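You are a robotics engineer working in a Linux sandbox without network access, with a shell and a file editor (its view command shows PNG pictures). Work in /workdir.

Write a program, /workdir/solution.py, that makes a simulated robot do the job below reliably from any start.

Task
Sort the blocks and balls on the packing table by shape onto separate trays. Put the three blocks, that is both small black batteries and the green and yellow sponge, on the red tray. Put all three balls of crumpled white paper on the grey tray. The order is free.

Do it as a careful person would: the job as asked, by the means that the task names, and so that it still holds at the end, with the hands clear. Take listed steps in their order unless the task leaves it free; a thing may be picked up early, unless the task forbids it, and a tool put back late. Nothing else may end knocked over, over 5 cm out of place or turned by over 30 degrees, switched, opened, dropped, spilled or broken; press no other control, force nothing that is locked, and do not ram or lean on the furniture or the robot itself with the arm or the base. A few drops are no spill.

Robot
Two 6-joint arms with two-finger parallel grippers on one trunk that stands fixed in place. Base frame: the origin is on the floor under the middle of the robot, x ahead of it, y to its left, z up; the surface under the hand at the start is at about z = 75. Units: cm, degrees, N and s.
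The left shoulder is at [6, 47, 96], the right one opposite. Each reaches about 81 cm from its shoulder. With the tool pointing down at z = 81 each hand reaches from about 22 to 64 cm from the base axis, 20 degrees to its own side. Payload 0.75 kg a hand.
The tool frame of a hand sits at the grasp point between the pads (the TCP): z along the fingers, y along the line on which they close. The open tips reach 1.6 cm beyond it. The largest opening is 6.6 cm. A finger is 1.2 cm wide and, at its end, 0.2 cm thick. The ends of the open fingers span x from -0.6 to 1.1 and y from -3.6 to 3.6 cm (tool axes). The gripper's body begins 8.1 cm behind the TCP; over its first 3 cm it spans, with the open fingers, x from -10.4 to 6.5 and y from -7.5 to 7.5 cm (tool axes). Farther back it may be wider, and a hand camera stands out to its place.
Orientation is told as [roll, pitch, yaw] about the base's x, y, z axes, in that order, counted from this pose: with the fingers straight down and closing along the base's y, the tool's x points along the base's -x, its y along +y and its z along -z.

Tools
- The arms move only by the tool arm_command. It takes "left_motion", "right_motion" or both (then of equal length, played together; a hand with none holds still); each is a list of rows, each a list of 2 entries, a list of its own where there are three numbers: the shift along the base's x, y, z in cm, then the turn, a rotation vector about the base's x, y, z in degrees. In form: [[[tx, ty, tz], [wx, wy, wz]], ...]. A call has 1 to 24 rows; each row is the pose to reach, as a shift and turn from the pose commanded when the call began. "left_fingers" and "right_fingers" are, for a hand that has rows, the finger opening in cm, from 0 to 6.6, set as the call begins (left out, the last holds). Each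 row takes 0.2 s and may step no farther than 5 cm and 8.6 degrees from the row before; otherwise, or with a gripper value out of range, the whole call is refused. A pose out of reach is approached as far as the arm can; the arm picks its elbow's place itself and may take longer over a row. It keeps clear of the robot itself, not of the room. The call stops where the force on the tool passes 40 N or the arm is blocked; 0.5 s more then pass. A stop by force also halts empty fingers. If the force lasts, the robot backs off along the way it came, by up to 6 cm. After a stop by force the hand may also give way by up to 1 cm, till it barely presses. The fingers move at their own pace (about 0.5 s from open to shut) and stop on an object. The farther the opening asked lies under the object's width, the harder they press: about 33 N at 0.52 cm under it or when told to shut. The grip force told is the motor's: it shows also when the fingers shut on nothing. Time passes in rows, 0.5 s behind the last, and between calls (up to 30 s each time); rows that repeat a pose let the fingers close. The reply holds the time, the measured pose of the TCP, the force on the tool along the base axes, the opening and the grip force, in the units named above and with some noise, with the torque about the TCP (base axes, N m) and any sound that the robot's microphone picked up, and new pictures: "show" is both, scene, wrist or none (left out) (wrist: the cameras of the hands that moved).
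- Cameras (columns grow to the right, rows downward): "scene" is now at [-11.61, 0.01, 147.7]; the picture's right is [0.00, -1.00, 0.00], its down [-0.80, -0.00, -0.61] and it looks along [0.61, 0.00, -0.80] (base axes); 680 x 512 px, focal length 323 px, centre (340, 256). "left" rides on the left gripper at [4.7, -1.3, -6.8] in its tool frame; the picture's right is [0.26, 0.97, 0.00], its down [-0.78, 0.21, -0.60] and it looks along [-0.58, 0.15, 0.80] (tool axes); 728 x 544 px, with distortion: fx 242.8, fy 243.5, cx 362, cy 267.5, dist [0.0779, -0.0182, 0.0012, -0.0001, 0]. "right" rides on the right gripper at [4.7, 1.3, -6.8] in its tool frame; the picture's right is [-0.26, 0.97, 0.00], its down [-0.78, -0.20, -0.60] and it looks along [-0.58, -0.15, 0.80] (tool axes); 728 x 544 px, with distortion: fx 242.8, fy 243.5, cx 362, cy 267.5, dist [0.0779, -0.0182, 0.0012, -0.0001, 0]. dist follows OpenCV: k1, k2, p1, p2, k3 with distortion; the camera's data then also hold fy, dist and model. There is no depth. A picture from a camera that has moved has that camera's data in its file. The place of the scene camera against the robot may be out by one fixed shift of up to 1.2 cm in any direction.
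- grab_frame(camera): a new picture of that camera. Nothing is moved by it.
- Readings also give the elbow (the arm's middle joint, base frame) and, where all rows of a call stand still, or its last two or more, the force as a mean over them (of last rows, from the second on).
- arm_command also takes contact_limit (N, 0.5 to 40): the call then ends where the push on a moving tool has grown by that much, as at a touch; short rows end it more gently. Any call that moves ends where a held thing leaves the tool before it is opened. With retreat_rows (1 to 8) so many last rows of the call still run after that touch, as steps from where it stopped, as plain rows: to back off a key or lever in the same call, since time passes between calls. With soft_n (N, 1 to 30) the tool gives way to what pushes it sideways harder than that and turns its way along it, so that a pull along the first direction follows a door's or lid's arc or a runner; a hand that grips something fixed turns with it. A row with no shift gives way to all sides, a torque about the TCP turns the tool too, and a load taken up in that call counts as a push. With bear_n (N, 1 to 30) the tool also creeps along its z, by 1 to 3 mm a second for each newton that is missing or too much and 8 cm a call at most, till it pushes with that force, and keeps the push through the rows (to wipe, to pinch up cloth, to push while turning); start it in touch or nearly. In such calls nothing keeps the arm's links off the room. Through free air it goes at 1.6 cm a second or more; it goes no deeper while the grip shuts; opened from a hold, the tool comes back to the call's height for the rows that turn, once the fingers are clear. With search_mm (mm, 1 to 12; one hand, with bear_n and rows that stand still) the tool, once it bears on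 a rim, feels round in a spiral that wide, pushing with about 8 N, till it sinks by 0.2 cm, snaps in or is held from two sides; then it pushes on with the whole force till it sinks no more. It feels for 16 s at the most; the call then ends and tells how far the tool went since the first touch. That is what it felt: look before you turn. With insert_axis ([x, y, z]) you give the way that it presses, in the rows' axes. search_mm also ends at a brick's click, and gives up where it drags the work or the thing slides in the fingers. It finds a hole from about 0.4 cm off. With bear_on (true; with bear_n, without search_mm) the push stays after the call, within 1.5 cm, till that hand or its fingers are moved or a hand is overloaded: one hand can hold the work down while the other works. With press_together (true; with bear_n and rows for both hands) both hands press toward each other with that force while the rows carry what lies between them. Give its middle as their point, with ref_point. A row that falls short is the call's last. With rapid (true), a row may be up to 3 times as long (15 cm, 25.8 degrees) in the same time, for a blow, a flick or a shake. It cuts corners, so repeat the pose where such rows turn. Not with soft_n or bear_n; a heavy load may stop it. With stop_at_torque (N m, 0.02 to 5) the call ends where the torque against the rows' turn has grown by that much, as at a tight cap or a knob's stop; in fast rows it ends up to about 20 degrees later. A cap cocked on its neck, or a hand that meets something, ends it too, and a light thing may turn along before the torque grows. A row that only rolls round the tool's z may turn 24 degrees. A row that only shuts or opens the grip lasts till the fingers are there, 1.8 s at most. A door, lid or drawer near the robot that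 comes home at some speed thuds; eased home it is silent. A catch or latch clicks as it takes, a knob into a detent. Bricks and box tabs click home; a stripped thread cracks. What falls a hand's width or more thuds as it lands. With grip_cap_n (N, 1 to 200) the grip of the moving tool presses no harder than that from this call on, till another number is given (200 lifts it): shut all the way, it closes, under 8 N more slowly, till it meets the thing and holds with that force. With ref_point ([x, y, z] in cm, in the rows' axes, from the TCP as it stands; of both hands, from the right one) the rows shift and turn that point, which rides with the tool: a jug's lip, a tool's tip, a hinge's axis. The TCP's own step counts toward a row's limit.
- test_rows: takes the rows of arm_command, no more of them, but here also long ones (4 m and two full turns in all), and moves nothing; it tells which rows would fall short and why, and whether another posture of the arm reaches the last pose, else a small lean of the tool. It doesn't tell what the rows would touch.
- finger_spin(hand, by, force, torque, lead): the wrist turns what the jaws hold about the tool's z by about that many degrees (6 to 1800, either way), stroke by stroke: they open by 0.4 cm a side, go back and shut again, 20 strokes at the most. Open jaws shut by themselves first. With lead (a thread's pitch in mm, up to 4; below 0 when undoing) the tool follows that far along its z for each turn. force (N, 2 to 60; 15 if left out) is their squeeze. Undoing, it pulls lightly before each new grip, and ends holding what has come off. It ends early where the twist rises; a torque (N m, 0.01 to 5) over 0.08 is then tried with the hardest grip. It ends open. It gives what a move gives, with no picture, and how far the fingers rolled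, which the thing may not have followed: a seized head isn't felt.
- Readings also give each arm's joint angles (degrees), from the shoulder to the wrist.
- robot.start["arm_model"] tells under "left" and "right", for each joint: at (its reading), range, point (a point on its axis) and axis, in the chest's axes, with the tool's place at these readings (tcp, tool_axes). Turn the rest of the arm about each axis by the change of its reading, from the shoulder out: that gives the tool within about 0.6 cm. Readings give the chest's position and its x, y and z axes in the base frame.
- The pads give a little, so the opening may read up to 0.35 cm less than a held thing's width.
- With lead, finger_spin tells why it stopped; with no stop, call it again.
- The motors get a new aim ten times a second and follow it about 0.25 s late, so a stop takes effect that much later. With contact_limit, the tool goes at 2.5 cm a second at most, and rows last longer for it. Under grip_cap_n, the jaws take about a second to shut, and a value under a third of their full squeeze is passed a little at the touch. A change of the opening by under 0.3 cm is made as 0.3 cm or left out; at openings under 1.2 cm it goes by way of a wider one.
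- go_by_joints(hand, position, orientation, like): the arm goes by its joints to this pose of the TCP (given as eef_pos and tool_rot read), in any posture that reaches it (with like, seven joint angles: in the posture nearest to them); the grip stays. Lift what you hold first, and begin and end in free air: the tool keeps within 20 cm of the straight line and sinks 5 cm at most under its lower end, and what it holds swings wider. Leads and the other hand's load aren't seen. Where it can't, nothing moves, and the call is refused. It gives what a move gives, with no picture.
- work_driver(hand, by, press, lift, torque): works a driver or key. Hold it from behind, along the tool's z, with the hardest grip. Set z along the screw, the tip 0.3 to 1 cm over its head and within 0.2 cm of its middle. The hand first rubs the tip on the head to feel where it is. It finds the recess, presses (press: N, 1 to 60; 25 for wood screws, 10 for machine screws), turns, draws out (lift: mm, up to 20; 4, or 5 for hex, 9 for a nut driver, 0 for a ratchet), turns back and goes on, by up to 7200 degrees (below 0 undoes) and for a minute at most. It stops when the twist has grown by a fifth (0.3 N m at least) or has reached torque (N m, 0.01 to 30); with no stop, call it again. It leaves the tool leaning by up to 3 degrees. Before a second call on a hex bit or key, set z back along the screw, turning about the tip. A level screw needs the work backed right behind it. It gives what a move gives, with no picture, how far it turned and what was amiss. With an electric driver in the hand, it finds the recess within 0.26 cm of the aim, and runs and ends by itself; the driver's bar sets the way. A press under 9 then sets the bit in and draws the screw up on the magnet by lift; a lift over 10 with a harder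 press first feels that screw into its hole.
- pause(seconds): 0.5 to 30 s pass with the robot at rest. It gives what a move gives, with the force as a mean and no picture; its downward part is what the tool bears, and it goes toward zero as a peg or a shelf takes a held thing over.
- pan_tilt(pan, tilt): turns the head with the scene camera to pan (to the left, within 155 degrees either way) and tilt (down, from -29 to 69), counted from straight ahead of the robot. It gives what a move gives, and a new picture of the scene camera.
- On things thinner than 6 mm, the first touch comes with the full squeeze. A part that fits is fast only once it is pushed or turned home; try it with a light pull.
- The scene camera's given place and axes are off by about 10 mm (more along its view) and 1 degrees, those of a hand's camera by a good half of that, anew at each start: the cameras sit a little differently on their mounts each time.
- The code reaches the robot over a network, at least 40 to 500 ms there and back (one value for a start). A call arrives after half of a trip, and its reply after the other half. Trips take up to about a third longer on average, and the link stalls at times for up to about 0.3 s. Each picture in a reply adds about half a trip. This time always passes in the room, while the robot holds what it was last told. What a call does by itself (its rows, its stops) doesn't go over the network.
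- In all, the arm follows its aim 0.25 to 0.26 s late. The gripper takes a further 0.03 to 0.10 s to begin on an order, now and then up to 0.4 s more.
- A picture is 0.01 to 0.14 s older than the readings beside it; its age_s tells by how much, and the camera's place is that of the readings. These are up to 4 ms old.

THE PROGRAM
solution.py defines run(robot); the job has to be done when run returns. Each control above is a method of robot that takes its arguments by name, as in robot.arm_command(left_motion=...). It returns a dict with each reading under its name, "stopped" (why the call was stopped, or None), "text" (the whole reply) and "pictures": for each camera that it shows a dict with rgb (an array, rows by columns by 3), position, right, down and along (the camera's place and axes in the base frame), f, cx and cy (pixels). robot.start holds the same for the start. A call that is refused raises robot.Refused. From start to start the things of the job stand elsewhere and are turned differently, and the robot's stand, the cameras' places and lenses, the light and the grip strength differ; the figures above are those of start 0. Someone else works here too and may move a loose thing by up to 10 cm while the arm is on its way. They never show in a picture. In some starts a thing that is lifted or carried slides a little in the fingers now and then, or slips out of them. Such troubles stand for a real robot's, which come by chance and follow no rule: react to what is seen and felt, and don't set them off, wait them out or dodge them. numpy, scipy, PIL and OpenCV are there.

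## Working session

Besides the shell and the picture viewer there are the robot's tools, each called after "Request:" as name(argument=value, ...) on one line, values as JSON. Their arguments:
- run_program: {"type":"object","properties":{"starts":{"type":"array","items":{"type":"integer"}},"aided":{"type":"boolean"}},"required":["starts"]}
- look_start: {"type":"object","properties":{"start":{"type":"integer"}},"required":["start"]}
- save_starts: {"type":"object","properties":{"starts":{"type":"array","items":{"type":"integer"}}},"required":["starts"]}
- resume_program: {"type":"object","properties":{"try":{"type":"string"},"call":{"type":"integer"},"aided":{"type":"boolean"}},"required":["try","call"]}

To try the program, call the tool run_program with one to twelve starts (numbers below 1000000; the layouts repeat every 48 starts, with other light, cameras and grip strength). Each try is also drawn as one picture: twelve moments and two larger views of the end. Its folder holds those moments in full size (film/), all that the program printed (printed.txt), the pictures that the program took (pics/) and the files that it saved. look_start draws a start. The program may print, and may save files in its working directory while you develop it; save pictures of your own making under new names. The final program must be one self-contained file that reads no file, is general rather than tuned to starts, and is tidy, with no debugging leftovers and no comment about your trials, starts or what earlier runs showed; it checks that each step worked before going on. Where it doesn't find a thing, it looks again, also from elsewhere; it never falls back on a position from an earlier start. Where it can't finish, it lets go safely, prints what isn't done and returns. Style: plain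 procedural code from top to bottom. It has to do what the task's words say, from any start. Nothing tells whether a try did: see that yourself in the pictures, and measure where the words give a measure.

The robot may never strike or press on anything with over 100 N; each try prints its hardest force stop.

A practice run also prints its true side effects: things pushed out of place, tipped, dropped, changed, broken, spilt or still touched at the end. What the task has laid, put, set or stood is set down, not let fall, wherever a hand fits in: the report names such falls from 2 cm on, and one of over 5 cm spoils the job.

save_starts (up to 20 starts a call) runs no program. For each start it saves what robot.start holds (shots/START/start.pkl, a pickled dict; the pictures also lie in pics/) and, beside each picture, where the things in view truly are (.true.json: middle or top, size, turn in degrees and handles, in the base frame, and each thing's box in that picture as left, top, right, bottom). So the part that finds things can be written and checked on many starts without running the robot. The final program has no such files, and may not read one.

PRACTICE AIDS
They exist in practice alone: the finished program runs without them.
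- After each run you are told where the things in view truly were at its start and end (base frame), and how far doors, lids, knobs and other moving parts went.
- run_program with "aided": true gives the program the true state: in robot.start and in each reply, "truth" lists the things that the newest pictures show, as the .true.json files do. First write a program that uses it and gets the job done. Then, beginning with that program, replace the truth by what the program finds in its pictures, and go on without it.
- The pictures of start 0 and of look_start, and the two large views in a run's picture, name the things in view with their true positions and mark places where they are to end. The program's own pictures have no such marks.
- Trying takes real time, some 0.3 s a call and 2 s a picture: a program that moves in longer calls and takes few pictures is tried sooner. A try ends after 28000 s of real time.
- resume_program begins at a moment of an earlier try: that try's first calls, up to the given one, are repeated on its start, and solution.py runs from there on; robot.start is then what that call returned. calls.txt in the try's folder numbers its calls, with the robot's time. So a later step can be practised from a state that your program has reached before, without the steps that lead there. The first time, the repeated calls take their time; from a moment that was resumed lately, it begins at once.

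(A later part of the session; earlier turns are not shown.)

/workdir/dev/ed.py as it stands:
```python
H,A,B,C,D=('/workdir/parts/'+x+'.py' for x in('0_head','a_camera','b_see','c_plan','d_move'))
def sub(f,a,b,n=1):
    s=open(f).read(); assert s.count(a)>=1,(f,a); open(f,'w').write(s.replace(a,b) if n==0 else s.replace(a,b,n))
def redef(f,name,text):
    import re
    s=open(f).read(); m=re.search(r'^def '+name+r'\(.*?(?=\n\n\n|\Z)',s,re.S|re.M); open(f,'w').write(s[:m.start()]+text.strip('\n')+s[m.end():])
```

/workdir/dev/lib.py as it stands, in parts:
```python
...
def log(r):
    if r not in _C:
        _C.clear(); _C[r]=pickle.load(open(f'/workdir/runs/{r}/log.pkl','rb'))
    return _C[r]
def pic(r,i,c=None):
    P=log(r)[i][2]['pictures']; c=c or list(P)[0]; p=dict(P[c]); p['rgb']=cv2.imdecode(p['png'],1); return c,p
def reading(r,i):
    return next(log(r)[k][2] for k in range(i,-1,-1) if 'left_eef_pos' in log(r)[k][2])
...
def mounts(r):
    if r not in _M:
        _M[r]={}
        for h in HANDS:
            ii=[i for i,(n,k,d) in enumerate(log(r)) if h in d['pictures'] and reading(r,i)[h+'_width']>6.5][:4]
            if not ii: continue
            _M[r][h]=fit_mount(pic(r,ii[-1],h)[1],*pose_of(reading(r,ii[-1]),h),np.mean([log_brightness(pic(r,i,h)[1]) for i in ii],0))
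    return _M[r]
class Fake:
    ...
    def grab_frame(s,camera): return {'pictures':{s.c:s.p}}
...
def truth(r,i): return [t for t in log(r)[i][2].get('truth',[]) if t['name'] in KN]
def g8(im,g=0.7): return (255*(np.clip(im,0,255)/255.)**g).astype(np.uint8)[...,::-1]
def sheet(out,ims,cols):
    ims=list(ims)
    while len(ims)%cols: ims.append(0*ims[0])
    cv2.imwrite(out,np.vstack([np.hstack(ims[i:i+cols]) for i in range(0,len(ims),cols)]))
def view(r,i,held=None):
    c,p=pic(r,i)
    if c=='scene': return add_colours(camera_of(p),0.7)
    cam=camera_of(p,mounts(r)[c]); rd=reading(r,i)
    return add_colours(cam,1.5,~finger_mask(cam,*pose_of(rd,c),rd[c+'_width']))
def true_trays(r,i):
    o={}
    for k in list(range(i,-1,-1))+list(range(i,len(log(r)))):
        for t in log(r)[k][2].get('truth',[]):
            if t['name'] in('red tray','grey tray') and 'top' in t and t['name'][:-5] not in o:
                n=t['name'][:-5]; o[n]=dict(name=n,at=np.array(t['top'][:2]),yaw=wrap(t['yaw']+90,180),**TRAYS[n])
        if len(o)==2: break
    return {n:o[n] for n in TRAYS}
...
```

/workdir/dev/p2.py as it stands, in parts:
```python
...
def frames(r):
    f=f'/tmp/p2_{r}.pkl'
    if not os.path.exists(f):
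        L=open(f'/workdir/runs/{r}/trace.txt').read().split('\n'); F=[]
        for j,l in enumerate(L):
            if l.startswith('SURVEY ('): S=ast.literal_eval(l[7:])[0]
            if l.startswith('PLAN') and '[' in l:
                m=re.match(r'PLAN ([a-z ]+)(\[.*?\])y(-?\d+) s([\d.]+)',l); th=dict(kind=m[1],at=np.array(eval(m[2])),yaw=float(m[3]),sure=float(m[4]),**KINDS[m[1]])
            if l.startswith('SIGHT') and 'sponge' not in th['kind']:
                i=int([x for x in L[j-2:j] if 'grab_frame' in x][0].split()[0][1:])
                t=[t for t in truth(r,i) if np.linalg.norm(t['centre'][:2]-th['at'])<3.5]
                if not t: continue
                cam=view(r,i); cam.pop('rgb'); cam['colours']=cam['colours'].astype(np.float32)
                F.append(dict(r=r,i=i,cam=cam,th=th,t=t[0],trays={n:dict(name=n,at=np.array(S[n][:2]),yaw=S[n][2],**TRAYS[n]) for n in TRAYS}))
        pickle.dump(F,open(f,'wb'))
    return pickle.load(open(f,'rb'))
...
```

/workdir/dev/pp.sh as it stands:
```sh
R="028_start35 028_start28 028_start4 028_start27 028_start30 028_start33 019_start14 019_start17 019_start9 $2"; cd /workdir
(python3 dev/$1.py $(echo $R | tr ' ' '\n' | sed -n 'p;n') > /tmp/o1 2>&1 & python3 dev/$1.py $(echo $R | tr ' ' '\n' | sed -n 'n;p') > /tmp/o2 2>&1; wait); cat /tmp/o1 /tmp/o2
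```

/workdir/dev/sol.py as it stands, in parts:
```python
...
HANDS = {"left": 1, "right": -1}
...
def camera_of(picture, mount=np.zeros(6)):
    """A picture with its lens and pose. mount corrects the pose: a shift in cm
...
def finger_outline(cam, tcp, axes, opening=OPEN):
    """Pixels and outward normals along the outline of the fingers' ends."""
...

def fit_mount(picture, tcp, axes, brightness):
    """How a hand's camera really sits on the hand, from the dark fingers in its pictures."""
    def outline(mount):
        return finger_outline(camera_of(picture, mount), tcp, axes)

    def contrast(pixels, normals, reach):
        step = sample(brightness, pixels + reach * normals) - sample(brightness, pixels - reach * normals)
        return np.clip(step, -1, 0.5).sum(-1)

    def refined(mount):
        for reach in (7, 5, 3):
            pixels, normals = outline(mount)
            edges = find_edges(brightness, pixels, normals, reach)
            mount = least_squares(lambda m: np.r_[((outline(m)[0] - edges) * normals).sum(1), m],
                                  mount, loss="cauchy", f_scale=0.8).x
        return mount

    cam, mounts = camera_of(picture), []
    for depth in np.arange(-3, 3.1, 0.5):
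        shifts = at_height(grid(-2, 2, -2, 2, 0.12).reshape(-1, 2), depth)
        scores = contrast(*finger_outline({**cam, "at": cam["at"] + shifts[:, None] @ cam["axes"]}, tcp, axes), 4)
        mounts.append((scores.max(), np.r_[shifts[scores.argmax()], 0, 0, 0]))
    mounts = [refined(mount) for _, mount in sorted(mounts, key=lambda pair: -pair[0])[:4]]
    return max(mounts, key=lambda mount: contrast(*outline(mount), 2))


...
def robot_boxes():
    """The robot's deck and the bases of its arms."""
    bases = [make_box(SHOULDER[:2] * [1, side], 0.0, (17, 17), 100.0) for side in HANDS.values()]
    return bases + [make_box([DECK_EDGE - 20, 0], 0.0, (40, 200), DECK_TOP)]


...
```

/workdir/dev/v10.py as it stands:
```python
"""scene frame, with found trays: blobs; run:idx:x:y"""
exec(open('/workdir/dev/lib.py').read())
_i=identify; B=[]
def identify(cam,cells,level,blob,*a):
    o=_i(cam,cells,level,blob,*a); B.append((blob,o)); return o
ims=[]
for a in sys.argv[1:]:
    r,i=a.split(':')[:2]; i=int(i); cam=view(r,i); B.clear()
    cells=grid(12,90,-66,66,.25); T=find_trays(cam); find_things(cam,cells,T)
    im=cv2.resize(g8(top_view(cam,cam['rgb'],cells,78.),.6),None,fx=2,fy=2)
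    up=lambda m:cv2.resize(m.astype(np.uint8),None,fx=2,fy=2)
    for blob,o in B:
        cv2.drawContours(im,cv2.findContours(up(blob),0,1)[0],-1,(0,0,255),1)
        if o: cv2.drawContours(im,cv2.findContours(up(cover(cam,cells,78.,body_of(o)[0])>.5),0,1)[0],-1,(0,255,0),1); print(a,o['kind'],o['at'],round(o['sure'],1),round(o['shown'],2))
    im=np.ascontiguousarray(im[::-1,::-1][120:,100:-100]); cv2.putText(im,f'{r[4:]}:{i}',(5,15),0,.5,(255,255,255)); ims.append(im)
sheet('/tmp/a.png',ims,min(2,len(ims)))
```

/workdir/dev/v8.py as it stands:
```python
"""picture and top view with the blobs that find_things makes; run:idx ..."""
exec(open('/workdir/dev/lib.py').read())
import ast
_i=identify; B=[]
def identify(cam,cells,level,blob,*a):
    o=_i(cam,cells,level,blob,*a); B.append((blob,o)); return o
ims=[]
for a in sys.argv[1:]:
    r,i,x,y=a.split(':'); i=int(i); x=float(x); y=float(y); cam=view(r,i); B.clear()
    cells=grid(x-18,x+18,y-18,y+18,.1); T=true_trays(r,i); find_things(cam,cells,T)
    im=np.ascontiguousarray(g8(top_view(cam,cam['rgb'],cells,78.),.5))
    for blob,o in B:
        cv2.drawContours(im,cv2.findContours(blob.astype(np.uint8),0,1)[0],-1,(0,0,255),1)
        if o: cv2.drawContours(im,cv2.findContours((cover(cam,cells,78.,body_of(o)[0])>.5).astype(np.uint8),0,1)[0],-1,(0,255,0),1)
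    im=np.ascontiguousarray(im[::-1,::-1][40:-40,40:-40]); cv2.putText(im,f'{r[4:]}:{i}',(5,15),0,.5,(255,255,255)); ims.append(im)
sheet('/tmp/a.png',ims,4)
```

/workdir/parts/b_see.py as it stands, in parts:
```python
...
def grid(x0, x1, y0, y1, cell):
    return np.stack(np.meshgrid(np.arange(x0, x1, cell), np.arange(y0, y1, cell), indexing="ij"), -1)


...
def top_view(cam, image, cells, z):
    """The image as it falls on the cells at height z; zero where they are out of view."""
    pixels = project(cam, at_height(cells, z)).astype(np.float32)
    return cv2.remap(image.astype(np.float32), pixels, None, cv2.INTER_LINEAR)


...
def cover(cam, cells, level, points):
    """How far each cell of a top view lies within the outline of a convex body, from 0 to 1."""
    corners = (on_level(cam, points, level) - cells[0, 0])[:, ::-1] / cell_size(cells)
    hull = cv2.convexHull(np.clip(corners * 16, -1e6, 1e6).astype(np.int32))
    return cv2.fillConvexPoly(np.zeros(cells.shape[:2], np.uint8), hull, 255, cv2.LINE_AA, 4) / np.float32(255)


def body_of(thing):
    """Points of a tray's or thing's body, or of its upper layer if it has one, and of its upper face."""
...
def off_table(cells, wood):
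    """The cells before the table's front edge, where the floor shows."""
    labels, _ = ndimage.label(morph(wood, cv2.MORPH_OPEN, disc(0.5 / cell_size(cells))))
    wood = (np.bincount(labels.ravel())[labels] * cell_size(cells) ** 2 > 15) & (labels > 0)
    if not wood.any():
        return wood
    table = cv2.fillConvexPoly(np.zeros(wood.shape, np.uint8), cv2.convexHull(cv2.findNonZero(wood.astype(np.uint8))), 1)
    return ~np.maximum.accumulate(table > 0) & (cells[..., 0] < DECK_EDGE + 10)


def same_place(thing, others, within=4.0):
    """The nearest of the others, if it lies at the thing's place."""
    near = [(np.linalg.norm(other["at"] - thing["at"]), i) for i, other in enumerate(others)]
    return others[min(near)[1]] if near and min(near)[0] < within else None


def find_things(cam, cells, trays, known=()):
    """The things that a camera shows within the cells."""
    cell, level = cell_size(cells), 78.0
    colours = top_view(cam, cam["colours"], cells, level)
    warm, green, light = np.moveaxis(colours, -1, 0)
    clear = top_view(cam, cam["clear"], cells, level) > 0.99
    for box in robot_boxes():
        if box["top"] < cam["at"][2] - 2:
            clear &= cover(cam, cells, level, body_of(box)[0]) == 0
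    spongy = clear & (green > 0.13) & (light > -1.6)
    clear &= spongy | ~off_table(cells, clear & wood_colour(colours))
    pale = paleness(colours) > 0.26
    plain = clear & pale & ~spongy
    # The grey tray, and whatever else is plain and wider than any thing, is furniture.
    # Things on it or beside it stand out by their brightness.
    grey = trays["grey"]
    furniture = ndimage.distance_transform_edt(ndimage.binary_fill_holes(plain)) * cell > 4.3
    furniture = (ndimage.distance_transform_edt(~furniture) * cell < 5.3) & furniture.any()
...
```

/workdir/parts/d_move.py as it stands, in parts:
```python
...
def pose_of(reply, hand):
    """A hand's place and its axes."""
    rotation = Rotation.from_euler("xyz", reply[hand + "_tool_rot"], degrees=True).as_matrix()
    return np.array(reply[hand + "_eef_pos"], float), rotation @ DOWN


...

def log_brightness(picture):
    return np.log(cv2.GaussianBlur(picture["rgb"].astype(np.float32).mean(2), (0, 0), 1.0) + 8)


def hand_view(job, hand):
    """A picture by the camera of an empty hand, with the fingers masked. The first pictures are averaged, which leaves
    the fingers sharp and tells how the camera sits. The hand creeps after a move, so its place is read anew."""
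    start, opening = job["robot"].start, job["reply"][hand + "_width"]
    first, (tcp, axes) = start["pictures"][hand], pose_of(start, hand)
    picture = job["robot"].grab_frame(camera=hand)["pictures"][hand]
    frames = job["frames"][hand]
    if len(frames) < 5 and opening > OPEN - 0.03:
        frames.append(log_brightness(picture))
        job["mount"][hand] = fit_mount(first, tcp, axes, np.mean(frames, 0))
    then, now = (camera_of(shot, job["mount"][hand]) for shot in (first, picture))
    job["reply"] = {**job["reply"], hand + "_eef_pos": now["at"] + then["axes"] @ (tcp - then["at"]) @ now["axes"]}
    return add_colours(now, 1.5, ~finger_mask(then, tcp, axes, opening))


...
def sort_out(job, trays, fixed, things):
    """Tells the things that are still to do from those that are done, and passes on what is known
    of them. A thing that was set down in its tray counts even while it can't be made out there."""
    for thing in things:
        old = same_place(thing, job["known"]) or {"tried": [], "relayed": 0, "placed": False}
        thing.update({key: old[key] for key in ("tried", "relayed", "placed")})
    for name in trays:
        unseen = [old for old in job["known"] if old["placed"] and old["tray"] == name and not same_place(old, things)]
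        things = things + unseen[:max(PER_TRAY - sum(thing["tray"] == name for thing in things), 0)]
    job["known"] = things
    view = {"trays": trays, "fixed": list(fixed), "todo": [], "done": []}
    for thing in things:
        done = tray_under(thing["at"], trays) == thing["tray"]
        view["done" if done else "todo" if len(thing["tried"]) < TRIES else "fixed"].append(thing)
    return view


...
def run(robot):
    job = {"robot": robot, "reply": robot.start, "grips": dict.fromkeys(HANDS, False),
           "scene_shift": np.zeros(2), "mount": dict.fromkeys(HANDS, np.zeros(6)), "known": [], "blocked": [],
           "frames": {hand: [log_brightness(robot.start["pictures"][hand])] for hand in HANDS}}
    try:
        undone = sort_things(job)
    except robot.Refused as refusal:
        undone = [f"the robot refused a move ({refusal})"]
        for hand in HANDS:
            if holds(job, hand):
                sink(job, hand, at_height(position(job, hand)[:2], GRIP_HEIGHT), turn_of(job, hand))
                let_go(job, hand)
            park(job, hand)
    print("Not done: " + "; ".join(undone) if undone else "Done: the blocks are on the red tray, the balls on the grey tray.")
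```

```bash
cd /workdir && awk '/^PLAN/{n++} n==4' runs/035_start218/trace.txt | cut -c1-150 | head -32; awk '/^PLAN/{n++} n==6' runs/035_start218/trace.txt | grep -A12 "SLIDE 1.0 \[3.9" | cut -c1-150 | head -16;  awk '/^PLAN/{n++} n>=6' runs/035_start213/trace.txt | grep -v "^  #" | cut -c1-250 | head -24
```

```text
PLAN battery[24.72, 12.61]y-87 s4.0 v0.98 c33/4 right via=None o0 cost 4.5 grip [93.0, 22.0, 10.0] put [50.0, -1.6] [14.0, 24.0, 0.0]
  #109 r 16 [-5.9, 60.4, -13.3] {'right_fingers': 6.6} -> [27.01, 7.52, 90.32] [92.0, 21.0, 10.0] F [-11.0, -22.0, -1.0] w 6.61 0.1  
  #110 r 2 [-0.1, 0.7, -2.5] {'right_fingers': 6.6} -> [26.84, 8.67, 88.1] [93.0, 23.0, 10.0] F [-4.0, -6.0, 3.0] w 6.61 0.0  
  #111 r 1 [0.1, -0.4, -0.3]  -> [26.84, 8.51, 87.77] [94.0, 22.0, 10.0] F [4.0, 7.0, 5.0] w 6.61 0.1  
  #112 grab_frame {'camera': 'right'}
FIT_MOUNT [-0.76, 0.07, 0.41, -0.36, -0.79, 0.32]
SIGHT battery[25.5, 10.46]y-81 s4.0 v0.98 c21/8
  #113 r 5 [-0.2, 0.2, -6.1] {'right_fingers': 6.6} -> [26.71, 8.5, 81.81] [99.0, 22.0, 10.0] F [3.0, 6.0, 6.0] w 6.61 0.0  
  #114 grab_frame {'camera': 'right'}
FIT_MOUNT [-0.28, 0.31, -0.47, -0.61, 0.69, -0.61]
SIGHT battery[24.2, 9.56]y-90 s4.0 v0.74 c19/4
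HOME_IN ([23.98, 9.53], [90.0, 22.0, 10.0])
  #115 r 3 [-1.9, -0.9, -0.3]  -> [24.67, 7.08, 79.06] [90.0, 20.0, 11.0] F [12.0, 22.0, -7.0] w 6.61 0.0  
  #116 r 3 [0.2, 0.6, 2.5]  -> [24.83, 7.64, 81.23] [90.0, 22.0, 10.0] F [8.0, 16.0, -7.0] w 6.61 0.0  
  #117 r 3 [-0.3, 0.5, -1.0]  -> [24.64, 8.07, 81.37] [90.0, 23.0, 10.0] F [-4.0, -8.0, -0.0] w 6.61 0.0  
  #118 r 3 [-0.0, 0.0, -1.0]  -> [24.65, 8.32, 81.41] [91.0, 23.0, 10.0] F [-8.0, -19.0, 3.0] w 6.61 0.0  
  #119 r 3 [-0.0, -0.2, -1.0]  -> [24.6, 8.17, 80.52] [90.0, 22.0, 10.0] F [-9.0, -18.0, 3.0] w 6.61 0.0  
  #120 r 3 [-0.2, 0.3, -1.0]  -> [24.6, 8.42, 79.5] [91.0, 22.0, 10.0] F [-10.0, -22.0, 3.0] w 6.61 0.1  
  #121 r 3 [-0.3, 0.5, -1.0]  -> [24.22, 8.75, 78.48] [91.0, 22.0, 10.0] F [-9.0, -20.0, 4.0] w 6.61 0.1  
  #122 r 2 [-0.1, 0.4, -0.7]  -> [24.13, 9.07, 77.71] [90.0, 22.0, 10.0] F [-8.0, -16.0, 5.0] w 6.61 0.1  
SINK -0.02
  #123 r 6 [0.0, 0.0, 0.0] {'grip_cap_n': 20, 'right_fingers': 0.0} -> [24.06, 9.36, 77.73] [90.0, 22.0, 10.0] F [1.0, -1.0, 3.0] w 0.0 16.5  
TAKE None
  #124 r 3 [0.0, 0.0, 0.0] {'right_fingers': 5.5} -> [24.02, 9.37, 77.72] [90.0, 22.0, 10.0] F [-3.0, -7.0, 2.0] w 5.51 0.0  
  #125 r 9 [0.0, 0.0, 8.3]  -> [23.81, 8.99, 83.31] [90.0, 20.0, 11.0] F [-2.0, -4.0, -8.0] w 5.51 0.0  
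  #126 r 3 [0.0, 0.0, 2.7]  -> [23.85, 9.12, 86.01] [90.0, 20.0, 11.0] F [-1.0, -4.0, -9.0] w 5.51 0.0  
  #127 r 1 [0.0, 0.0, 2.0]  -> [23.83, 9.13, 87.86] [90.0, 20.0, 11.0] F [-1.0, -4.0, -9.0] w 5.51 0.0  
  #128 r 16 [9.2, -61.1, 15.1] {'right_fingers': 6.6} -> [33.01, -51.08, 106.0] [1.0, 3.0, -1.0] F [-11.0, 2.0, -9.0] w 6.61 0.0  
  #129 grab_frame {'camera': 'scene'}
SURVEY ({'red': [59.7, -5.6, -1.0], 'grey': [58.3, 16.1, -2.1]}, 9, 'todo', ['sponge[36.66, -34.45]y-20 s4.0 v1.00 c70/5', 'battery[23.97, 14.45]y61 s
PLAN long ball[21.84, -16.87]y-53 s4.0 v0.58 c20/3 right via=('right', 0) o0 cost 4.6 grip [127.0, 10.0, 20.0] put [29.5, 4.5] [120.0, 6.0, 0.0]
SIGHT battery[22.62, -15.66]y-56 s4.0 v0.93 c28/3
HOME_IN None
TAKE None
SURVEY ({'red': [58.3, -4.2, 1.1], 'grey': [57.8, 18.0, -0.2]}, 9, 'todo', ['battery[21.99, -17.02]y-54 s1.8 v0.58 c21/2'], 'done', ['sponge[52.99, -7.19]y36 s4.0 v0.98 c66/5', 'battery[47.08, -0.63]y-87 s4.0 v1.00 c28/5', 'ball[51.04, 23.38]y18 s4.0
PLAN battery[21.99, -17.02]y-54 s1.8 v0.58 c21/2 right via=None o0 cost 13.6 grip [126.0, 32.0, 10.0] put [63.2, -5.2] [31.0, 38.0, 0.0]
SIGHT battery[23.19, -15.27]y-58 s4.0 v0.91 c31/3
SIGHT None
HOME_IN None
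TAKE None
SURVEY ({'red': [58.3, -4.3, 1.0], 'grey': [57.8, 18.0, -0.0]}, 9, 'todo', ['long ball[21.93, -16.93]y-55 s0.6 v0.60 c20/3'], 'done', ['sponge[52.95, -7.2]y36 s4.0 v0.98 c66/5', 'battery[47.07, -0.65]y-87 s4.0 v1.00 c28/5', 'ball[51.01, 23.37]y17 s4.
PLAN long ball[21.93, -16.93]y-55 s0.6 v0.60 c20/3 right via=('right', 0) o0 cost 7.7 grip [125.0, 10.0, 20.0] put [29.5, 4.5] [120.0, 6.0, 0.0]
SIGHT battery[22.65, -15.63]y-56 s4.0 v0.93 c28/3
HOME_IN None
TAKE None
SURVEY ({'red': [58.4, -4.3, 0.9], 'grey': [57.7, 18.0, -0.5]}, 9, 'todo', ['battery[22.0, -17.02]y-55 s1.7 v0.58 c21/2'], 'done', ['sponge[52.97, -7.22]y36 s4.0 v0.98 c66/5', 'battery[47.12, -0.69]y-88 s4.0 v1.00 c28/5', 'ball[51.02, 23.38]y17 s4.0 
PLAN battery[22.0, -17.02]y-55 s1.7 v0.58 c21/2 right via=None o0 cost 15.8 grip [125.0, 34.0, 0.0] put [63.3, -5.2] [31.0, 38.0, 0.0]
SIGHT battery[23.43, -15.29]y-56 s4.0 v0.89 c31/3
SIGHT battery[23.26, -15.66]y-58 s4.0 v0.89 c29/3
HOME_IN ([23.15, -15.74], [122.0, 28.0, 0.0])
SINK -0.13
TAKE ([23.32, -15.85, 77.32], [122.0, 28.0, -0.0])
CARRY True
SINK 0.39
```

```bash
cd /workdir && grep FIT_MOUNT runs/035_start218/trace.txt; cat > dev/v11.py <<'E'
"""hand pictures with the finger outline for the mount in use at that time (from trace); run:idx"""
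exec(open('/workdir/dev/lib.py').read())
import ast
def mount_at(r,i,c):
    m=np.zeros(6); L=open(f'/workdir/runs/{r}/trace.txt').read().split('\n')
    for j,l in enumerate(L):
        if l.startswith('FIT_MOUNT') and c in L[j-1] and int(L[j-1].split()[0][1:])<=i: m=np.array(ast.literal_eval(l[10:]))
    return m
ims=[]
for a in sys.argv[1:]:
    r,i=a.split(':'); i=int(i); c,p=pic(r,i); m=mount_at(r,i,c); cam=camera_of(pic(r,0,c)[1],m); tcp,axes=pose_of(log(r)[0][2],c)
    im=np.ascontiguousarray(g8(p['rgb'],.45))
    for q in finger_outline(cam,tcp,axes,reading(r,i)[c+'_width'])[0]: cv2.circle(im,tuple((q+.5).astype(int)),1,(0,0,255),-1)
    cv2.putText(im,a[4:],(5,15),0,.5,(255,255,255)); ims.append(im); print(a,m,[(t['name'],t['centre']) for t in truth(r,i)])
sheet('/tmp/a.png',ims,2)
E
python3 dev/v11.py 035_start218:112 035_start218:114
```

```text
FIT_MOUNT [1.24, -1.1, -0.11, -0.41, 2.16, -2.15]
FIT_MOUNT [0.62, -0.97, -0.94, -0.62, 0.01, -0.23]
FIT_MOUNT [-0.71, 0.04, 0.42, -0.19, -0.54, 0.3]
FIT_MOUNT [-0.71, 0.04, 0.42, -0.22, -0.51, 0.32]
FIT_MOUNT [0.61, -0.97, -0.93, -0.66, -0.03, -0.21]
FIT_MOUNT [0.61, -1.0, -0.92, -0.51, -0.05, -0.19]
FIT_MOUNT [-0.76, 0.07, 0.41, -0.36, -0.79, 0.32]
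FIT_MOUNT [-0.28, 0.31, -0.47, -0.61, 0.69, -0.61]
035_start218:112 [-0.76  0.07  0.41 -0.36 -0.79  0.32] [('printer battery', [27.0, -14.2, 76.5]), ('printer battery', [24.6, 13.1, 76.5]), ('sponge', [37.0, -33.8, 76.6]), ('crumpled wrapper', [53.2, 13.5, 77.4]), ('paper ball', [52.7, 19.6, 77.7]), ('paper ball', [58.6, 19.5, 77.7])]
035_start218:114 [-0.28  0.31 -0.47 -0.61  0.69 -0.61] [('printer battery', [27.0, -14.2, 76.5]), ('printer battery', [24.6, 13.1, 76.5]), ('sponge', [37.0, -33.8, 76.6]), ('crumpled wrapper', [53.2, 13.5, 77.4]), ('paper ball', [52.7, 19.6, 77.7]), ('paper ball', [58.6, 19.5, 77.7])]
```

View /tmp/a.png

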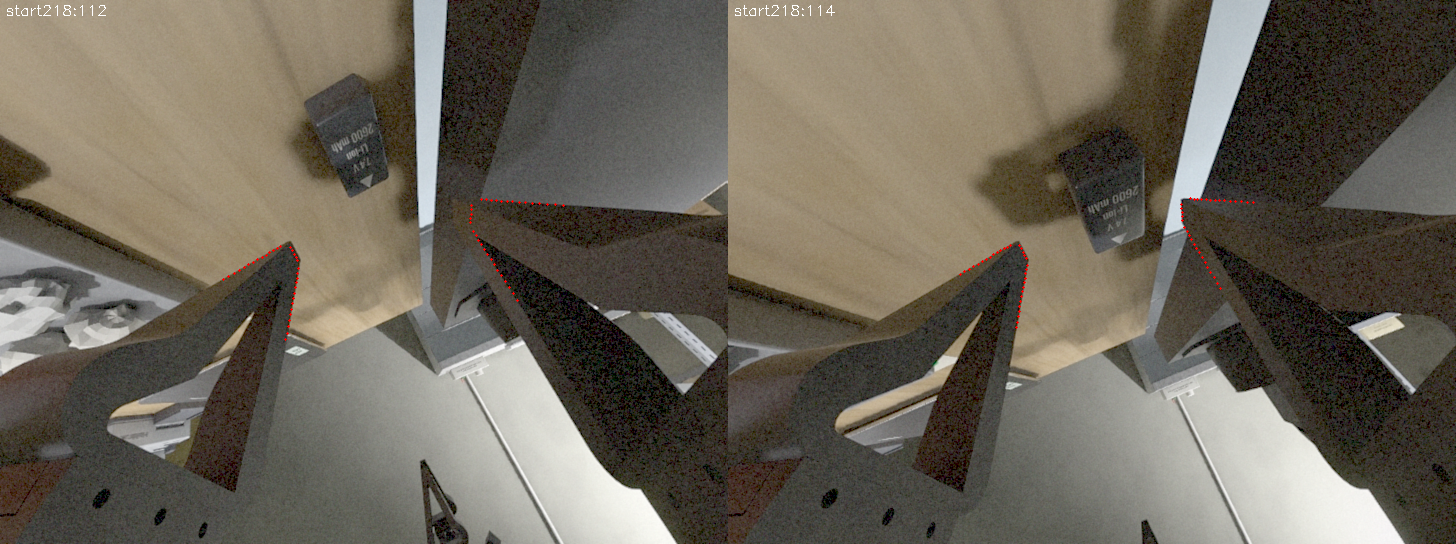

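```bash
cd /workdir && cat dev/m2.py; nproc; cat > dev/m3.py <<'E'
"""cache first hand frames and an all-frames mean"""
exec(open('/workdir/dev/lib.py').read())
import os
for r in sys.argv[1:]:
    f=f'/tmp/m3_{r}.pkl'
    if os.path.exists(f): continue
    o={}
    for h in HANDS:
        ii=[i for i,(n,k,d) in enumerate(log(r)) if h in d['pictures'] and reading(r,i)[h+'_width']>6.57]
        G=[pic(r,i,h)[1]['rgb'].astype(np.float32).mean(2) for i in ii[:16]]
        first=pic(r,0,h)[1]
        o[h]=dict(first=first,pose=pose_of(log(r)[0][2],h),G=[g.astype(np.float16) for g in G])
    pickle.dump(o,open(f,'wb'))
E
R=$(ls runs | grep -E "^0(28|29|30|34|35)"); echo $R | tr ' ' '\n' | xargs -P2 -n4 python3 dev/m3.py; ls /tmp/m3_* | wc -l
```

```text
__name__='x'
exec(open('/workdir/dev/m1.py').read())
for n,((s,h),(r,F)) in enumerate(collect().items()):
    if n%2!=int(sys.argv[1]): continue
    Bs=[log_brightness(dec(f[1])) for f in F[:5]]; p=dec(F[0][1]); pose=F[0][2]; t=time.time()
    M=np.array([fit_mount(p,*pose,np.mean(Bs[:n],0)) for n in (2,3,5)])
    print(s,h[0],M[-1],np.abs(M[:2]-M[2]).max(0),f'{(time.time()-t)/3:.1f}')
2
38
```

```bash
cd /workdir && cat > dev/m4.py <<'E'
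"""mount fit variants against the all-frames fit; error in px of the finger outline"""
exec(open('/workdir/dev/lib.py').read())
import os
bl=lambda g:cv2.GaussianBlur(np.float32(g),(0,0),1.0)
V={'log8':lambda G:np.mean([np.log(bl(g)+8) for g in G],0),
   'lin8':lambda G:np.log(bl(np.mean(np.float32(G),0))+8),
   'lin30':lambda G:np.log(bl(np.mean(np.float32(G),0))+30),
   'max30':lambda G:np.log(np.max([bl(g) for g in G],0)+30)}
for n,f in enumerate(sorted(glob.glob('/tmp/m3_*.pkl'))):
    if n%2!=int(sys.argv[1]): continue
    for h,d in pickle.load(open(f,'rb')).items():
        if len(d['G'])<6: continue
        out=lambda m:finger_outline(camera_of(d['first'],m),*d['pose'])[0]
        ref=fit_mount(d['first'],*d['pose'],V['lin8'](d['G']))
        o=[]
        for v in sys.argv[2:]:
            o.append(v+':'+'/'.join(f"{np.abs(out(fit_mount(d['first'],*d['pose'],V[v](d['G'][:k])))-out(ref)).max():.0f}" for k in (2,3,5)))
        print(f[8:-4],h[0],len(d['G']),ref,*o,flush=True)
E
(python3 dev/m4.py 0 log8 lin30 max30 > /tmp/o1 & python3 dev/m4.py 1 log8 lin30 max30 > /tmp/o2; wait); cat /tmp/o1 /tmp/o2 | wc -l;  cat /tmp/o1 /tmp/o2 | grep -E "[:/]([3-9]|[0-9][0-9])(/| |$)"
```

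```text
63
034_start166 l 9 [-0.26  0.4  -0.12 -0.06  0.17 -0.22] log8:33/33/0 lin30:1/1/1 max30:1/2/1
035_start213 l 9 [-0.57  0.44 -0.87 -0.35 -0.75  0.25] log8:22/0/0 lin30:1/1/1 max30:1/0/1
034_start190 l 7 [-0.24 -0.12 -0.56 -0.17 -0.38 -0.03] log8:28/29/0 lin30:1/1/1 max30:1/0/1
035_start218 l 8 [ 0.48 -1.04 -0.94 -0.15 -0.65  0.03] log8:33/1/1 lin30:1/1/1 max30:1/1/1
035_start218 r 16 [-0.31  0.28 -0.5  -0.32  0.53 -0.65] log8:38/39/1 lin30:1/1/0 max30:0/0/0
```

```bash
cd /workdir && python3 - <<'E'
exec(open('/workdir/dev/ed.py').read())
sub(D,'''def log_brightness(picture):
    return np.log(cv2.GaussianBlur(picture["rgb"].astype(np.float32).mean(2), (0, 0), 1.0) + 8)


''','')
sub(D,'''        frames.append(log_brightness(picture))
        job["mount"][hand] = fit_mount(first, tcp, axes, np.mean(frames, 0))''','''        frames.append(picture)
        job["mount"][hand] = fit_mount(frames, tcp, axes)''')
sub(D,'[log_brightness(robot.start["pictures"][hand])]','[robot.start["pictures"][hand]]')
sub(D,'''The first pictures are averaged, which leaves
    the fingers sharp and tells how the camera sits. The hand creeps after a move, so its place is read anew."""
    start, opening = job["robot"].start, job["reply"][hand + "_width"]
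    first, (tcp, axes) = start["pictures"][hand], pose_of(start, hand)
    picture = job["robot"].grab_frame(camera=hand)["pictures"][hand]
    frames = job["frames"][hand]
''','''The first few tell how
    the camera sits. The hand creeps after a move, so its place is read anew from the camera's."""
    frames, opening = job["frames"][hand], job["reply"][hand + "_width"]
    tcp, axes = pose_of(job["robot"].start, hand)
    picture = job["robot"].grab_frame(camera=hand)["pictures"][hand]
''')
sub(D,'for shot in (first, picture))','for shot in (frames[0], picture))')
sub(A,'''def fit_mount(picture, tcp, axes, brightness):
    """How a hand's camera really sits on the hand, from the dark fingers in its pictures."""
    def outline(mount):
        return finger_outline(camera_of(picture, mount), tcp, axes)
''','''def fit_mount(pictures, tcp, axes):
    """How a hand's camera really sits on the hand, given the hand's pose in the first of some pictures.
    In their mean only the dark fingers stay sharp."""
    brightness = np.log(cv2.GaussianBlur(np.mean([picture["rgb"] for picture in pictures], (0, 3)), (0, 0), 1.0) + 30)

    def outline(mount):
        return finger_outline(camera_of(pictures[0], mount), tcp, axes)
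''')
sub(A,'cam, mounts = camera_of(picture), []','cam, mounts = camera_of(pictures[0]), []')
sub('/workdir/dev/lib.py',"fit_mount(pic(r,ii[-1],h)[1],*pose_of(reading(r,ii[-1]),h),np.mean([log_brightness(pic(r,i,h)[1]) for i in ii],0))","fit_mount([pic(r,i,h)[1] for i in ii],*pose_of(reading(r,ii[0]),h))")
E
python3 - <<'E'
exec(open('/workdir/dev/lib.py').read())
t=time.time(); print(mounts('035_start218'),time.time()-t)
E
grep -n "^PLAN sponge" runs/035_start218/trace.txt | head -1;  awk '/^PLAN/{n++} n==6' runs/035_start218/trace.txt | tail -16 | cut -c1-150; awk '/^PLAN/{n++} n==7' runs/035_start213/trace.txt | cut -c1-150 | head -12
```

```text
{'left': array([ 0.58, -0.99, -0.99, -0.36, -0.2 , -0.21]), 'right': array([-0.3 ,  0.25, -0.51, -0.09,  0.57, -0.78])} 1.9931113719940186
223:PLAN sponge[36.64, -34.44]y-20 s4.0 v1.00 c70/5 right via=None o2.4 cost 3.4 grip [-20.0, 22.0, 0.0] put [60.4, -6.6] [29.0, 28.0, 0.0]
SLIDE 1.0 [4.09, -0.12, 0.34, -0.06, 0.0, -0.07, 0.37] [39.2, 3.9] ([37.1, -33.8, 76.6], -20, 78.2)
  #196 r 2 [0.6, -0.3, 0.0]  -> [33.82, -31.68, 78.33] [-13.0, 22.0, -0.0] F [-6.0, -2.0, 5.0] w 6.58 0.1  
  #197 r 1 [-0.1, -0.2, 0.0]  -> [34.02, -31.71, 78.36] [-13.0, 22.0, 0.0] F [2.0, 4.0, 2.0] w 6.58 0.1  
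  #198 r 1 [-0.3, -0.2, -0.0]  -> [33.81, -31.92, 78.2] [-13.0, 22.0, 0.0] F [6.0, 6.0, -1.0] w 6.58 0.2  
  #199 grab_frame {'camera': 'right'}
SLIDE 1.0 [3.85, 0.08, 3.53, -0.06, 0.0, 0.38, 0.43] [39.8, 3.9] ([37.6, -33.7, 76.6], -16, 78.2)
  #200 r 6 [-3.3, 0.5, 0.1]  -> [30.48, -31.76, 77.9] [-10.0, 21.0, -1.0] F [10.0, 8.0, -8.0] w 6.58 0.1  
  #201 r 1 [-0.1, 0.4, 0.4]  -> [30.31, -31.28, 78.28] [-10.0, 22.0, 0.0] F [8.0, 8.0, -10.0] w 6.58 0.0  
  #202 grab_frame {'camera': 'right'}
SLIDE 1.0 [5.54, 8.02, -45.53, -0.2, 0.0, 0.49, -0.94] [19.5, 5.5] ([38.4, -31.7, 76.6], 19, 78.2)
  #203 r 5 [-1.7, 2.5, 0.0]  -> [28.39, -29.13, 78.43] [-9.0, 22.0, -0.0] F [-4.0, -6.0, -3.0] w 6.58 0.1  
TAKE None
  #204 r 5 [0.0, 0.0, 9.6]  -> [28.31, -29.0, 87.49] [-9.0, 22.0, -1.0] F [-1.0, -1.0, -12.0] w 6.58 0.0  
  #205 r 8 [4.7, -23.0, 15.5] {'right_fingers': 6.6} -> [33.06, -51.2, 103.47] [-1.0, 0.0, 1.0] F [-11.0, 3.0, -8.0] w 6.58 0.1  
  #206 grab_frame {'camera': 'scene'}
SURVEY ({'red': [59.6, -5.6, -0.7], 'grey': [58.2, 16.2, -2.0]}, 9, 'todo', ['sponge[38.02, -32.31]y19 s4.0 v1.00 c76/4', 'battery[23.97, 14.46]y63 s4
PLAN battery[21.99, -17.02]y-54 s1.8 v0.58 c21/2 right via=None o0 cost 13.6 grip [126.0, 32.0, 10.0] put [63.2, -5.2] [31.0, 38.0, 0.0]
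  #267 r 19 [-5.3, 30.6, -13.1] {'right_fingers': 6.6} -> [27.28, -21.78, 90.03] [124.0, 32.0, 11.0] F [-9.0, -6.0, 0.0] w 6.55 0.0  
  #268 r 3 [-0.2, 0.6, -3.2] {'right_fingers': 6.6} -> [27.4, -20.91, 86.86] [126.0, 32.0, 9.0] F [0.0, -0.0, 4.0] w 6.55 0.0  
  #269 grab_frame {'camera': 'right'}
SIGHT battery[23.19, -15.27]y-58 s4.0 v0.91 c31/3
  #270 r 5 [-1.9, 3.5, -5.1] {'right_fingers': 6.6} -> [25.49, -17.38, 81.9] [123.0, 32.0, 10.0] F [3.0, 2.0, 5.0] w 6.55 0.1  
  #271 grab_frame {'camera': 'right'}
SIGHT None
HOME_IN None
TAKE None
  #272 r 4 [0.0, 0.0, 6.1]  -> [24.99, -17.66, 86.65] [122.0, 32.0, 12.0] F [-1.0, -1.0, -9.0] w 6.55 0.0  
  #273 r 1 [0.0, 0.0, 1.3]  -> [24.99, -17.57, 87.96] [122.0, 32.0, 12.0] F [-1.0, -1.0, -9.0] w 6.55 0.0  
```

```bash
cd /workdir && python3 dev/v8.py 035_start213:269:23:-15 035_start213:271:23:-15 && cp /tmp/a.png /tmp/b.png && python3 dev/v10.py 035_start213:260 && python3 -c "
import cv2,numpy as np
a=cv2.imread('/tmp/a.png');b=cv2.imread('/tmp/b.png')[:,:a.shape[1]]
cv2.imwrite('/tmp/a.png',np.vstack([a,b]))"
```

```text
035_start213:260 sponge [52.64 -6.43] 4.0 0.99
035_start213:260 long ball [ 21.54 -16.19] 1.0 0.53
035_start213:260 battery [46.77  0.04] 4.0 0.99
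035_start213:260 ball [50.75 24.07] 4.0 0.95
035_start213:260 ball [53.27 16.3 ] 1.0 1.0
035_start213:260 ball [64.79 15.1 ] 4.0 0.99
```

View /tmp/a.png

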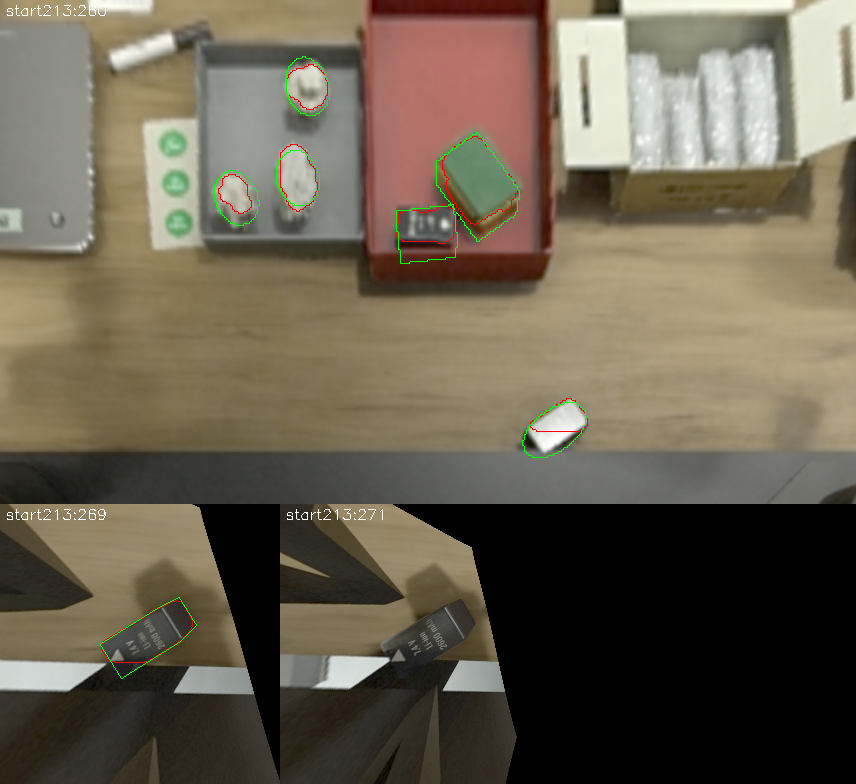

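```bash
cd /workdir && cat > dev/v12.py <<'E'
"""masks inside find_things; run:idx:x:y"""
exec(open('/workdir/dev/lib.py').read())
ims=[]
def tr(fr,ev,arg):
    if fr.f_code.co_name=='find_things':
        def loc(fr,ev,arg):
            if ev=='return': LOC.update(fr.f_locals)
            return loc
        return loc
for a in sys.argv[1:]:
    r,i,x,y=a.split(':'); i=int(i); x=float(x); y=float(y); cam=view(r,i); LOC={}
    cells=grid(x-18,x+18,y-18,y+18,.1); T=true_trays(r,i); sys.settrace(tr); o=find_things(cam,cells,T); sys.settrace(None)
    print([(t['kind'],t['at']) for t in o])
    im=g8(top_view(cam,cam['rgb'],cells,78.),.5)
    m=np.dstack([LOC['clear']*90,LOC['furniture']*255,(LOC['pale']&LOC['clear'])*120+LOC['plain']*135]).astype(np.uint8)
    ims+=[im[::-1,::-1],m[::-1,::-1]]
sheet('/tmp/a.png',ims,4)
E
python3 dev/v12.py 035_start213:269:23:-15 035_start213:271:23:-15
```

```text
[('battery', array([ 23.08, -15.11]))]
[]
```

View /tmp/a.png

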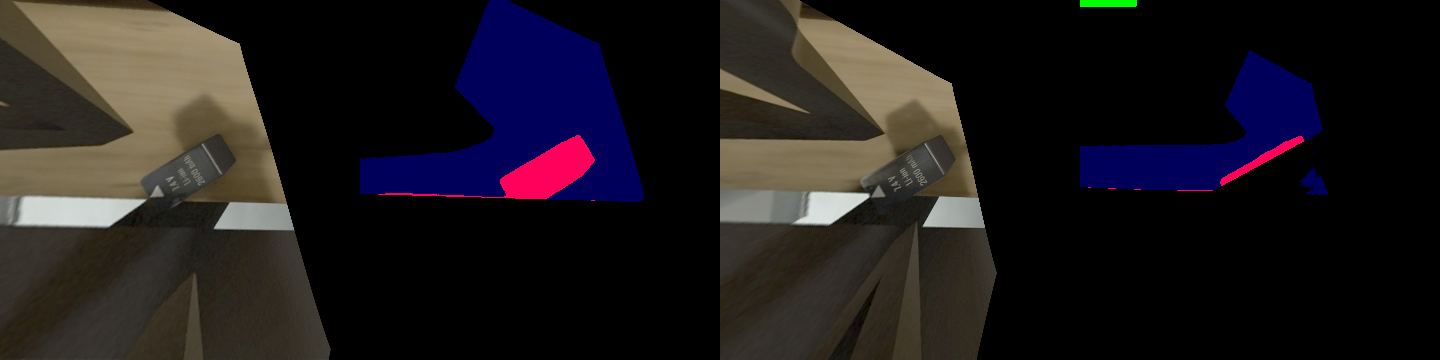

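```bash
cd /workdir && python3 - <<'E'
exec(open('/workdir/dev/ed.py').read())
sub(B,'''    table = cv2.fillConvexPoly(np.zeros(wood.shape, np.uint8), cv2.convexHull(cv2.findNonZero(wood.astype(np.uint8))), 1)
''','''    points = np.argwhere(wood)
    points = np.vstack([points, points[0] + [(100, -1000), (100, 1000)]])
    table = cv2.fillConvexPoly(np.zeros(wood.shape, np.uint8), cv2.convexHull(points[:, ::-1].astype(np.int32)), 1)
''')
sub(B,'''"""The cells before the table's front edge, where the floor shows."""''','''"""The cells before the table's front edge, where the floor shows. Where it is hidden, the edge is taken to run on sideways."""''')
sub(D,'''        old = same_place(thing, job["known"]) or {"tried": [], "relayed": 0, "placed": False}
        thing.update({key: old[key] for key in ("tried", "relayed", "placed")})
''','''        old = same_place(thing, job["known"]) or {**thing, "tried": [], "relayed": 0, "placed": False}
        thing.update({key: old[key] for key in ("tried", "relayed", "placed")},
                     sure=max(thing["sure"], old["sure"] * (old["kind"] == thing["kind"])))
''')
E
python3 dev/v12.py 035_start213:269:23:-15 035_start213:271:23:-15; X="030_start121 030_start15 030_start97 030_start108 030_start135 030_start96 030_start134 030_start106 035_start213 035_start210 035_start212 035_start216 034_start150"; sh dev/pp.sh p2 "$X"
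```

```text
[('battery', array([ 23.08, -15.11]))]
[('battery', array([ 23.17, -15.49]))]
035_start210 50 ball long ball
035_start210 52 ball long ball
035_start210 240 ball long ball
035_start210 243 ball long ball
116 [0.4  0.59 2.75]
028_start27 21 long ball [0.12 1.03] -17
127 [0.36 0.66 3.55]
```

```bash
cd /workdir && python3 dev/ev.py 035_start210 | cut -c1-170; grep "^SIGHT" runs/035_start210/trace.txt | cut -c1-100 | tr '\n' ';'; python3 dev/v8.py 035_start210:50:24:4 035_start210:52:24:4 035_start210:240:26:39 035_start210:243:26:39
```

```text
== 035_start210
45 ball[26.38,38.73]y46 left o0 0.1 grip [361,0,0] put [46.5,12.1] [-46,0,0] s0.11 w3.89>3.56 s0.17 ball>46.8,10.9,77.7
57 long ball[20.29,3.5]y1 left o0 1.3 grip [181,14,0] put [57.1,18.9] [-76,12,0] HOME_IN! TAKE!
86 long ball[23.38,29.58]y12 left o0 0.5 grip [12,-6,0] put [48,19.1] [-46,0,0] s-0.04 w3.93>3.7 s-0.05 wrapper>48.5,17.7,77.4
118 battery[20.7,16.33]y7 left o0 2 grip [187,14,0] put [44.7,-0.8] [-76,18,0] s-0.01 w4.12>4.06 s0.07 battery>44.3,-1.2,76.9
149 battery[23.42,-15.83]y12 right o0 1.7 grip [12,-6,0] put [43.8,-10.5] [89,0,0] s0.06 w3.99>3.96 s0.22 battery>43.5,-9.3,76.9
235 sponge[29.5,-26.67]y21 right o-2.4 4.5 grip [21,6,0] put [52.2,-9.2] [29,18,0] s0.06 w4.46>4.19 s0.02 sponge>52.2,-8.6,77.0
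269 long ball[20.27,3.41]y6 left o0 3.4 grip [186,16,-10] put [57.8,19] [-61,12,0] s0.23 w3.3>2.97 s-0.01 ball>57.2,21.3,77.7
SIGHT ball[25.47, 39.19]y1 s4.0 v0.99 c17/5;SIGHT ball[25.93, 39.71]y5 s4.0 v0.99 c17/5;SIGHT long ball[19.85, 4.56]y-2 s0.4 v0.54 c14/3;SIGHT ball[22.05, 4.51]y-88 s0.0 v0.83 c17/3;SIGHT long ball[22.49, 30.4]y9 s4.0 v0.98 c29/6;SIGHT long ball[23.26, 30.6]y16 s4.0 v1.00 c26/6;SIGHT battery[20.49, 17.03]y15 s4.0 v0.61 c17/2;SIGHT battery[21.29, 17.12]y8 s4.0 v0.52 c15/2;SIGHT battery[24.57, -17.08]y17 s4.0 v0.99 c26/5;SIGHT battery[24.52, -16.71]y14 s4.0 v0.96 c23/6;SIGHT sponge[30.17, -27.87]y22 s4.0 v1.00 c50/6;SIGHT sponge[30.21, -27.67]y22 s4.0 v0.89 c45/4;SIGHT long ball[19.8, 4.72]y-4 s1.1 v0.52 c14/3;SIGHT long ball[20.45, 4.73]y-7 s0.6 v0.53 c16/3;
```

View /tmp/a.png

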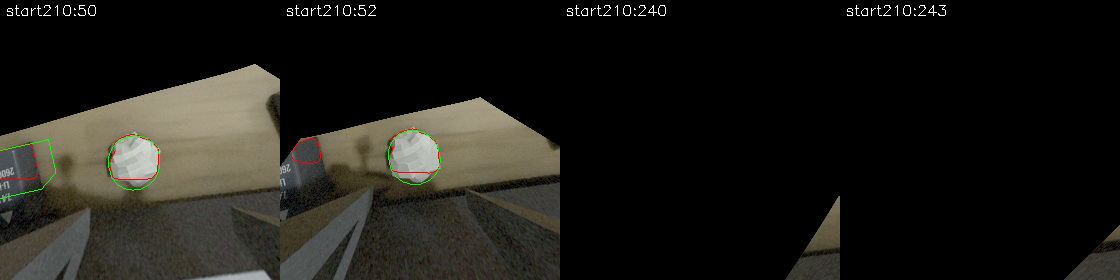

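```bash
cd /workdir && cp parts/b_see.py /tmp/b_new.py && python3 - <<'E'
exec(open('/workdir/dev/ed.py').read())
sub(B,'''    for box in robot_boxes():
        if box["top"] < cam["at"][2] - 2:
            clear &= cover(cam, cells, level, body_of(box)[0]) == 0
''','')
E
X="030_start121 030_start15 030_start97 030_start108 030_start135 030_start96 030_start134 030_start106 035_start213 035_start210 035_start212 035_start216 034_start150"; sh dev/pp.sh p2 "$X"; sh dev/pp.sh p3 "$X" | sed -E 's/ [0-9]+:(long )?ballT>(long )?ball//g' | grep -v "^start[0-9]*$"
```

```text
030_start108 113 battery [-0.51 -0.69] 21
120 [0.41 0.59 3.3 ]
028_start27 21 long ball [0.12 1.03] -17
127 [0.36 0.66 3.56]
start35 15:long ball>None 46:long ball>None 83:long ball>None 113:long ball>None
start108 108:ballT>None 166:ballT>None
start210 15:battery>None 15:battery>None 15:ball>None 45:battery>None 45:ball>None 57:battery>None 57:battery>None 57:ball>None 86:battery>None 86:ball>None 118:battery>None 118:ball>None 149:ball>None 235:ball>None
start216 16:battery>long ball 48:battery>long ball 78:battery>long ball 110:battery>long ball 210:battery>long ball
462 8.954580063802181 69.47075944680267 [0.16 1.24 4.  ]
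start33 15:battery>None 44:battery>None 75:battery>None 105:battery>None 138:battery>None 192:battery>None
start17 16:battery>long ball 48:battery>long ball 191:battery>long ball
start135 112:ballT>None 144:ballT>None 175:ballT>None 229:ballT>None
start213 16:battery>long ball 51:battery>long ball 81:battery>long ball 196:battery>long ball 230:battery>long ball 260:battery>long ball 266:battery>long ball
start212 202:battery>long ball
462 4.946279830533881 19.419425441123167 [0.01 1.06 4.  ]
```

```bash
cd /workdir && cp /tmp/b_new.py parts/b_see.py && X="030_start121 030_start15 030_start97 030_start108 030_start135 030_start96 030_start134 030_start106 035_start213 035_start210 035_start212 035_start216 034_start150"; for m in 0 1.5; do cp /tmp/b_new.py parts/b_see.py; sed -i "s/clear &= cover(cam, cells, level, body_of(box)\[0\]) == 0/clear \&= cover(cam, cells, level, body_of(box)[0] - [$m, 0, 0]) == 0/" parts/b_see.py; echo MARGIN $m; [ $m != 0 ] && sh dev/pp.sh p2 "$X"; sh dev/pp.sh p3 "$X" | sed -E 's/ [0-9]+:(long )?ballT>(long )?ball//g' | grep -v "^start[0-9]*$"; done
```

```text
MARGIN 0
start108 108:ballT>None 166:ballT>None
start210 15:ball>long ball 45:ball>long ball 57:ball>long ball 86:ball>long ball 118:ball>long ball 149:ball>long ball 235:ball>long ball
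462 3.1373098807685333 11.84550095036468 [0.39 0.97 4.  ]
start17 16:battery>long ball 48:battery>long ball 78:battery>long ball 191:battery>long ball 221:battery>long ball 227:battery>long ball
start135 112:ballT>None 144:ballT>None 175:ballT>None 229:ballT>None
start213 16:battery>long ball 51:battery>long ball 81:battery>long ball 196:battery>long ball 230:battery>long ball 260:battery>long ball 266:battery>long ball
start212 48:battery>long ball 108:battery>long ball 137:battery>long ball
462 4.9182481837029135 19.263396077795107 [0.05 1.08 4.  ]
MARGIN 1.5
030_start108 113 battery [-0.51 -0.69] 21
035_start210 243 ball long ball
119 [0.41 0.59 3.32]
028_start27 21 long ball [0.12 1.03] -17
127 [0.36 0.66 3.56]
start108 108:ballT>None 166:ballT>None
start210 15:ball>long ball 45:ball>long ball 57:ball>long ball 86:ball>long ball 118:ball>long ball 149:ball>long ball 235:ball>long ball
start216 48:battery>long ball 210:battery>long ball
462 2.942887229255348 11.84550095036468 [0.39 0.99 4.  ]
start17 16:battery>long ball 48:battery>long ball 112:battery>long ball 191:battery>long ball
start135 112:ballT>None 144:ballT>None 175:ballT>None 229:ballT>None
start213 16:battery>long ball 51:battery>long ball 81:battery>long ball 196:battery>long ball 230:battery>long ball 260:battery>long ball 266:battery>long ball
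start212 202:battery>long ball
462 4.813595747124122 19.309164113033944 [0.01 1.06 4.  ]
```

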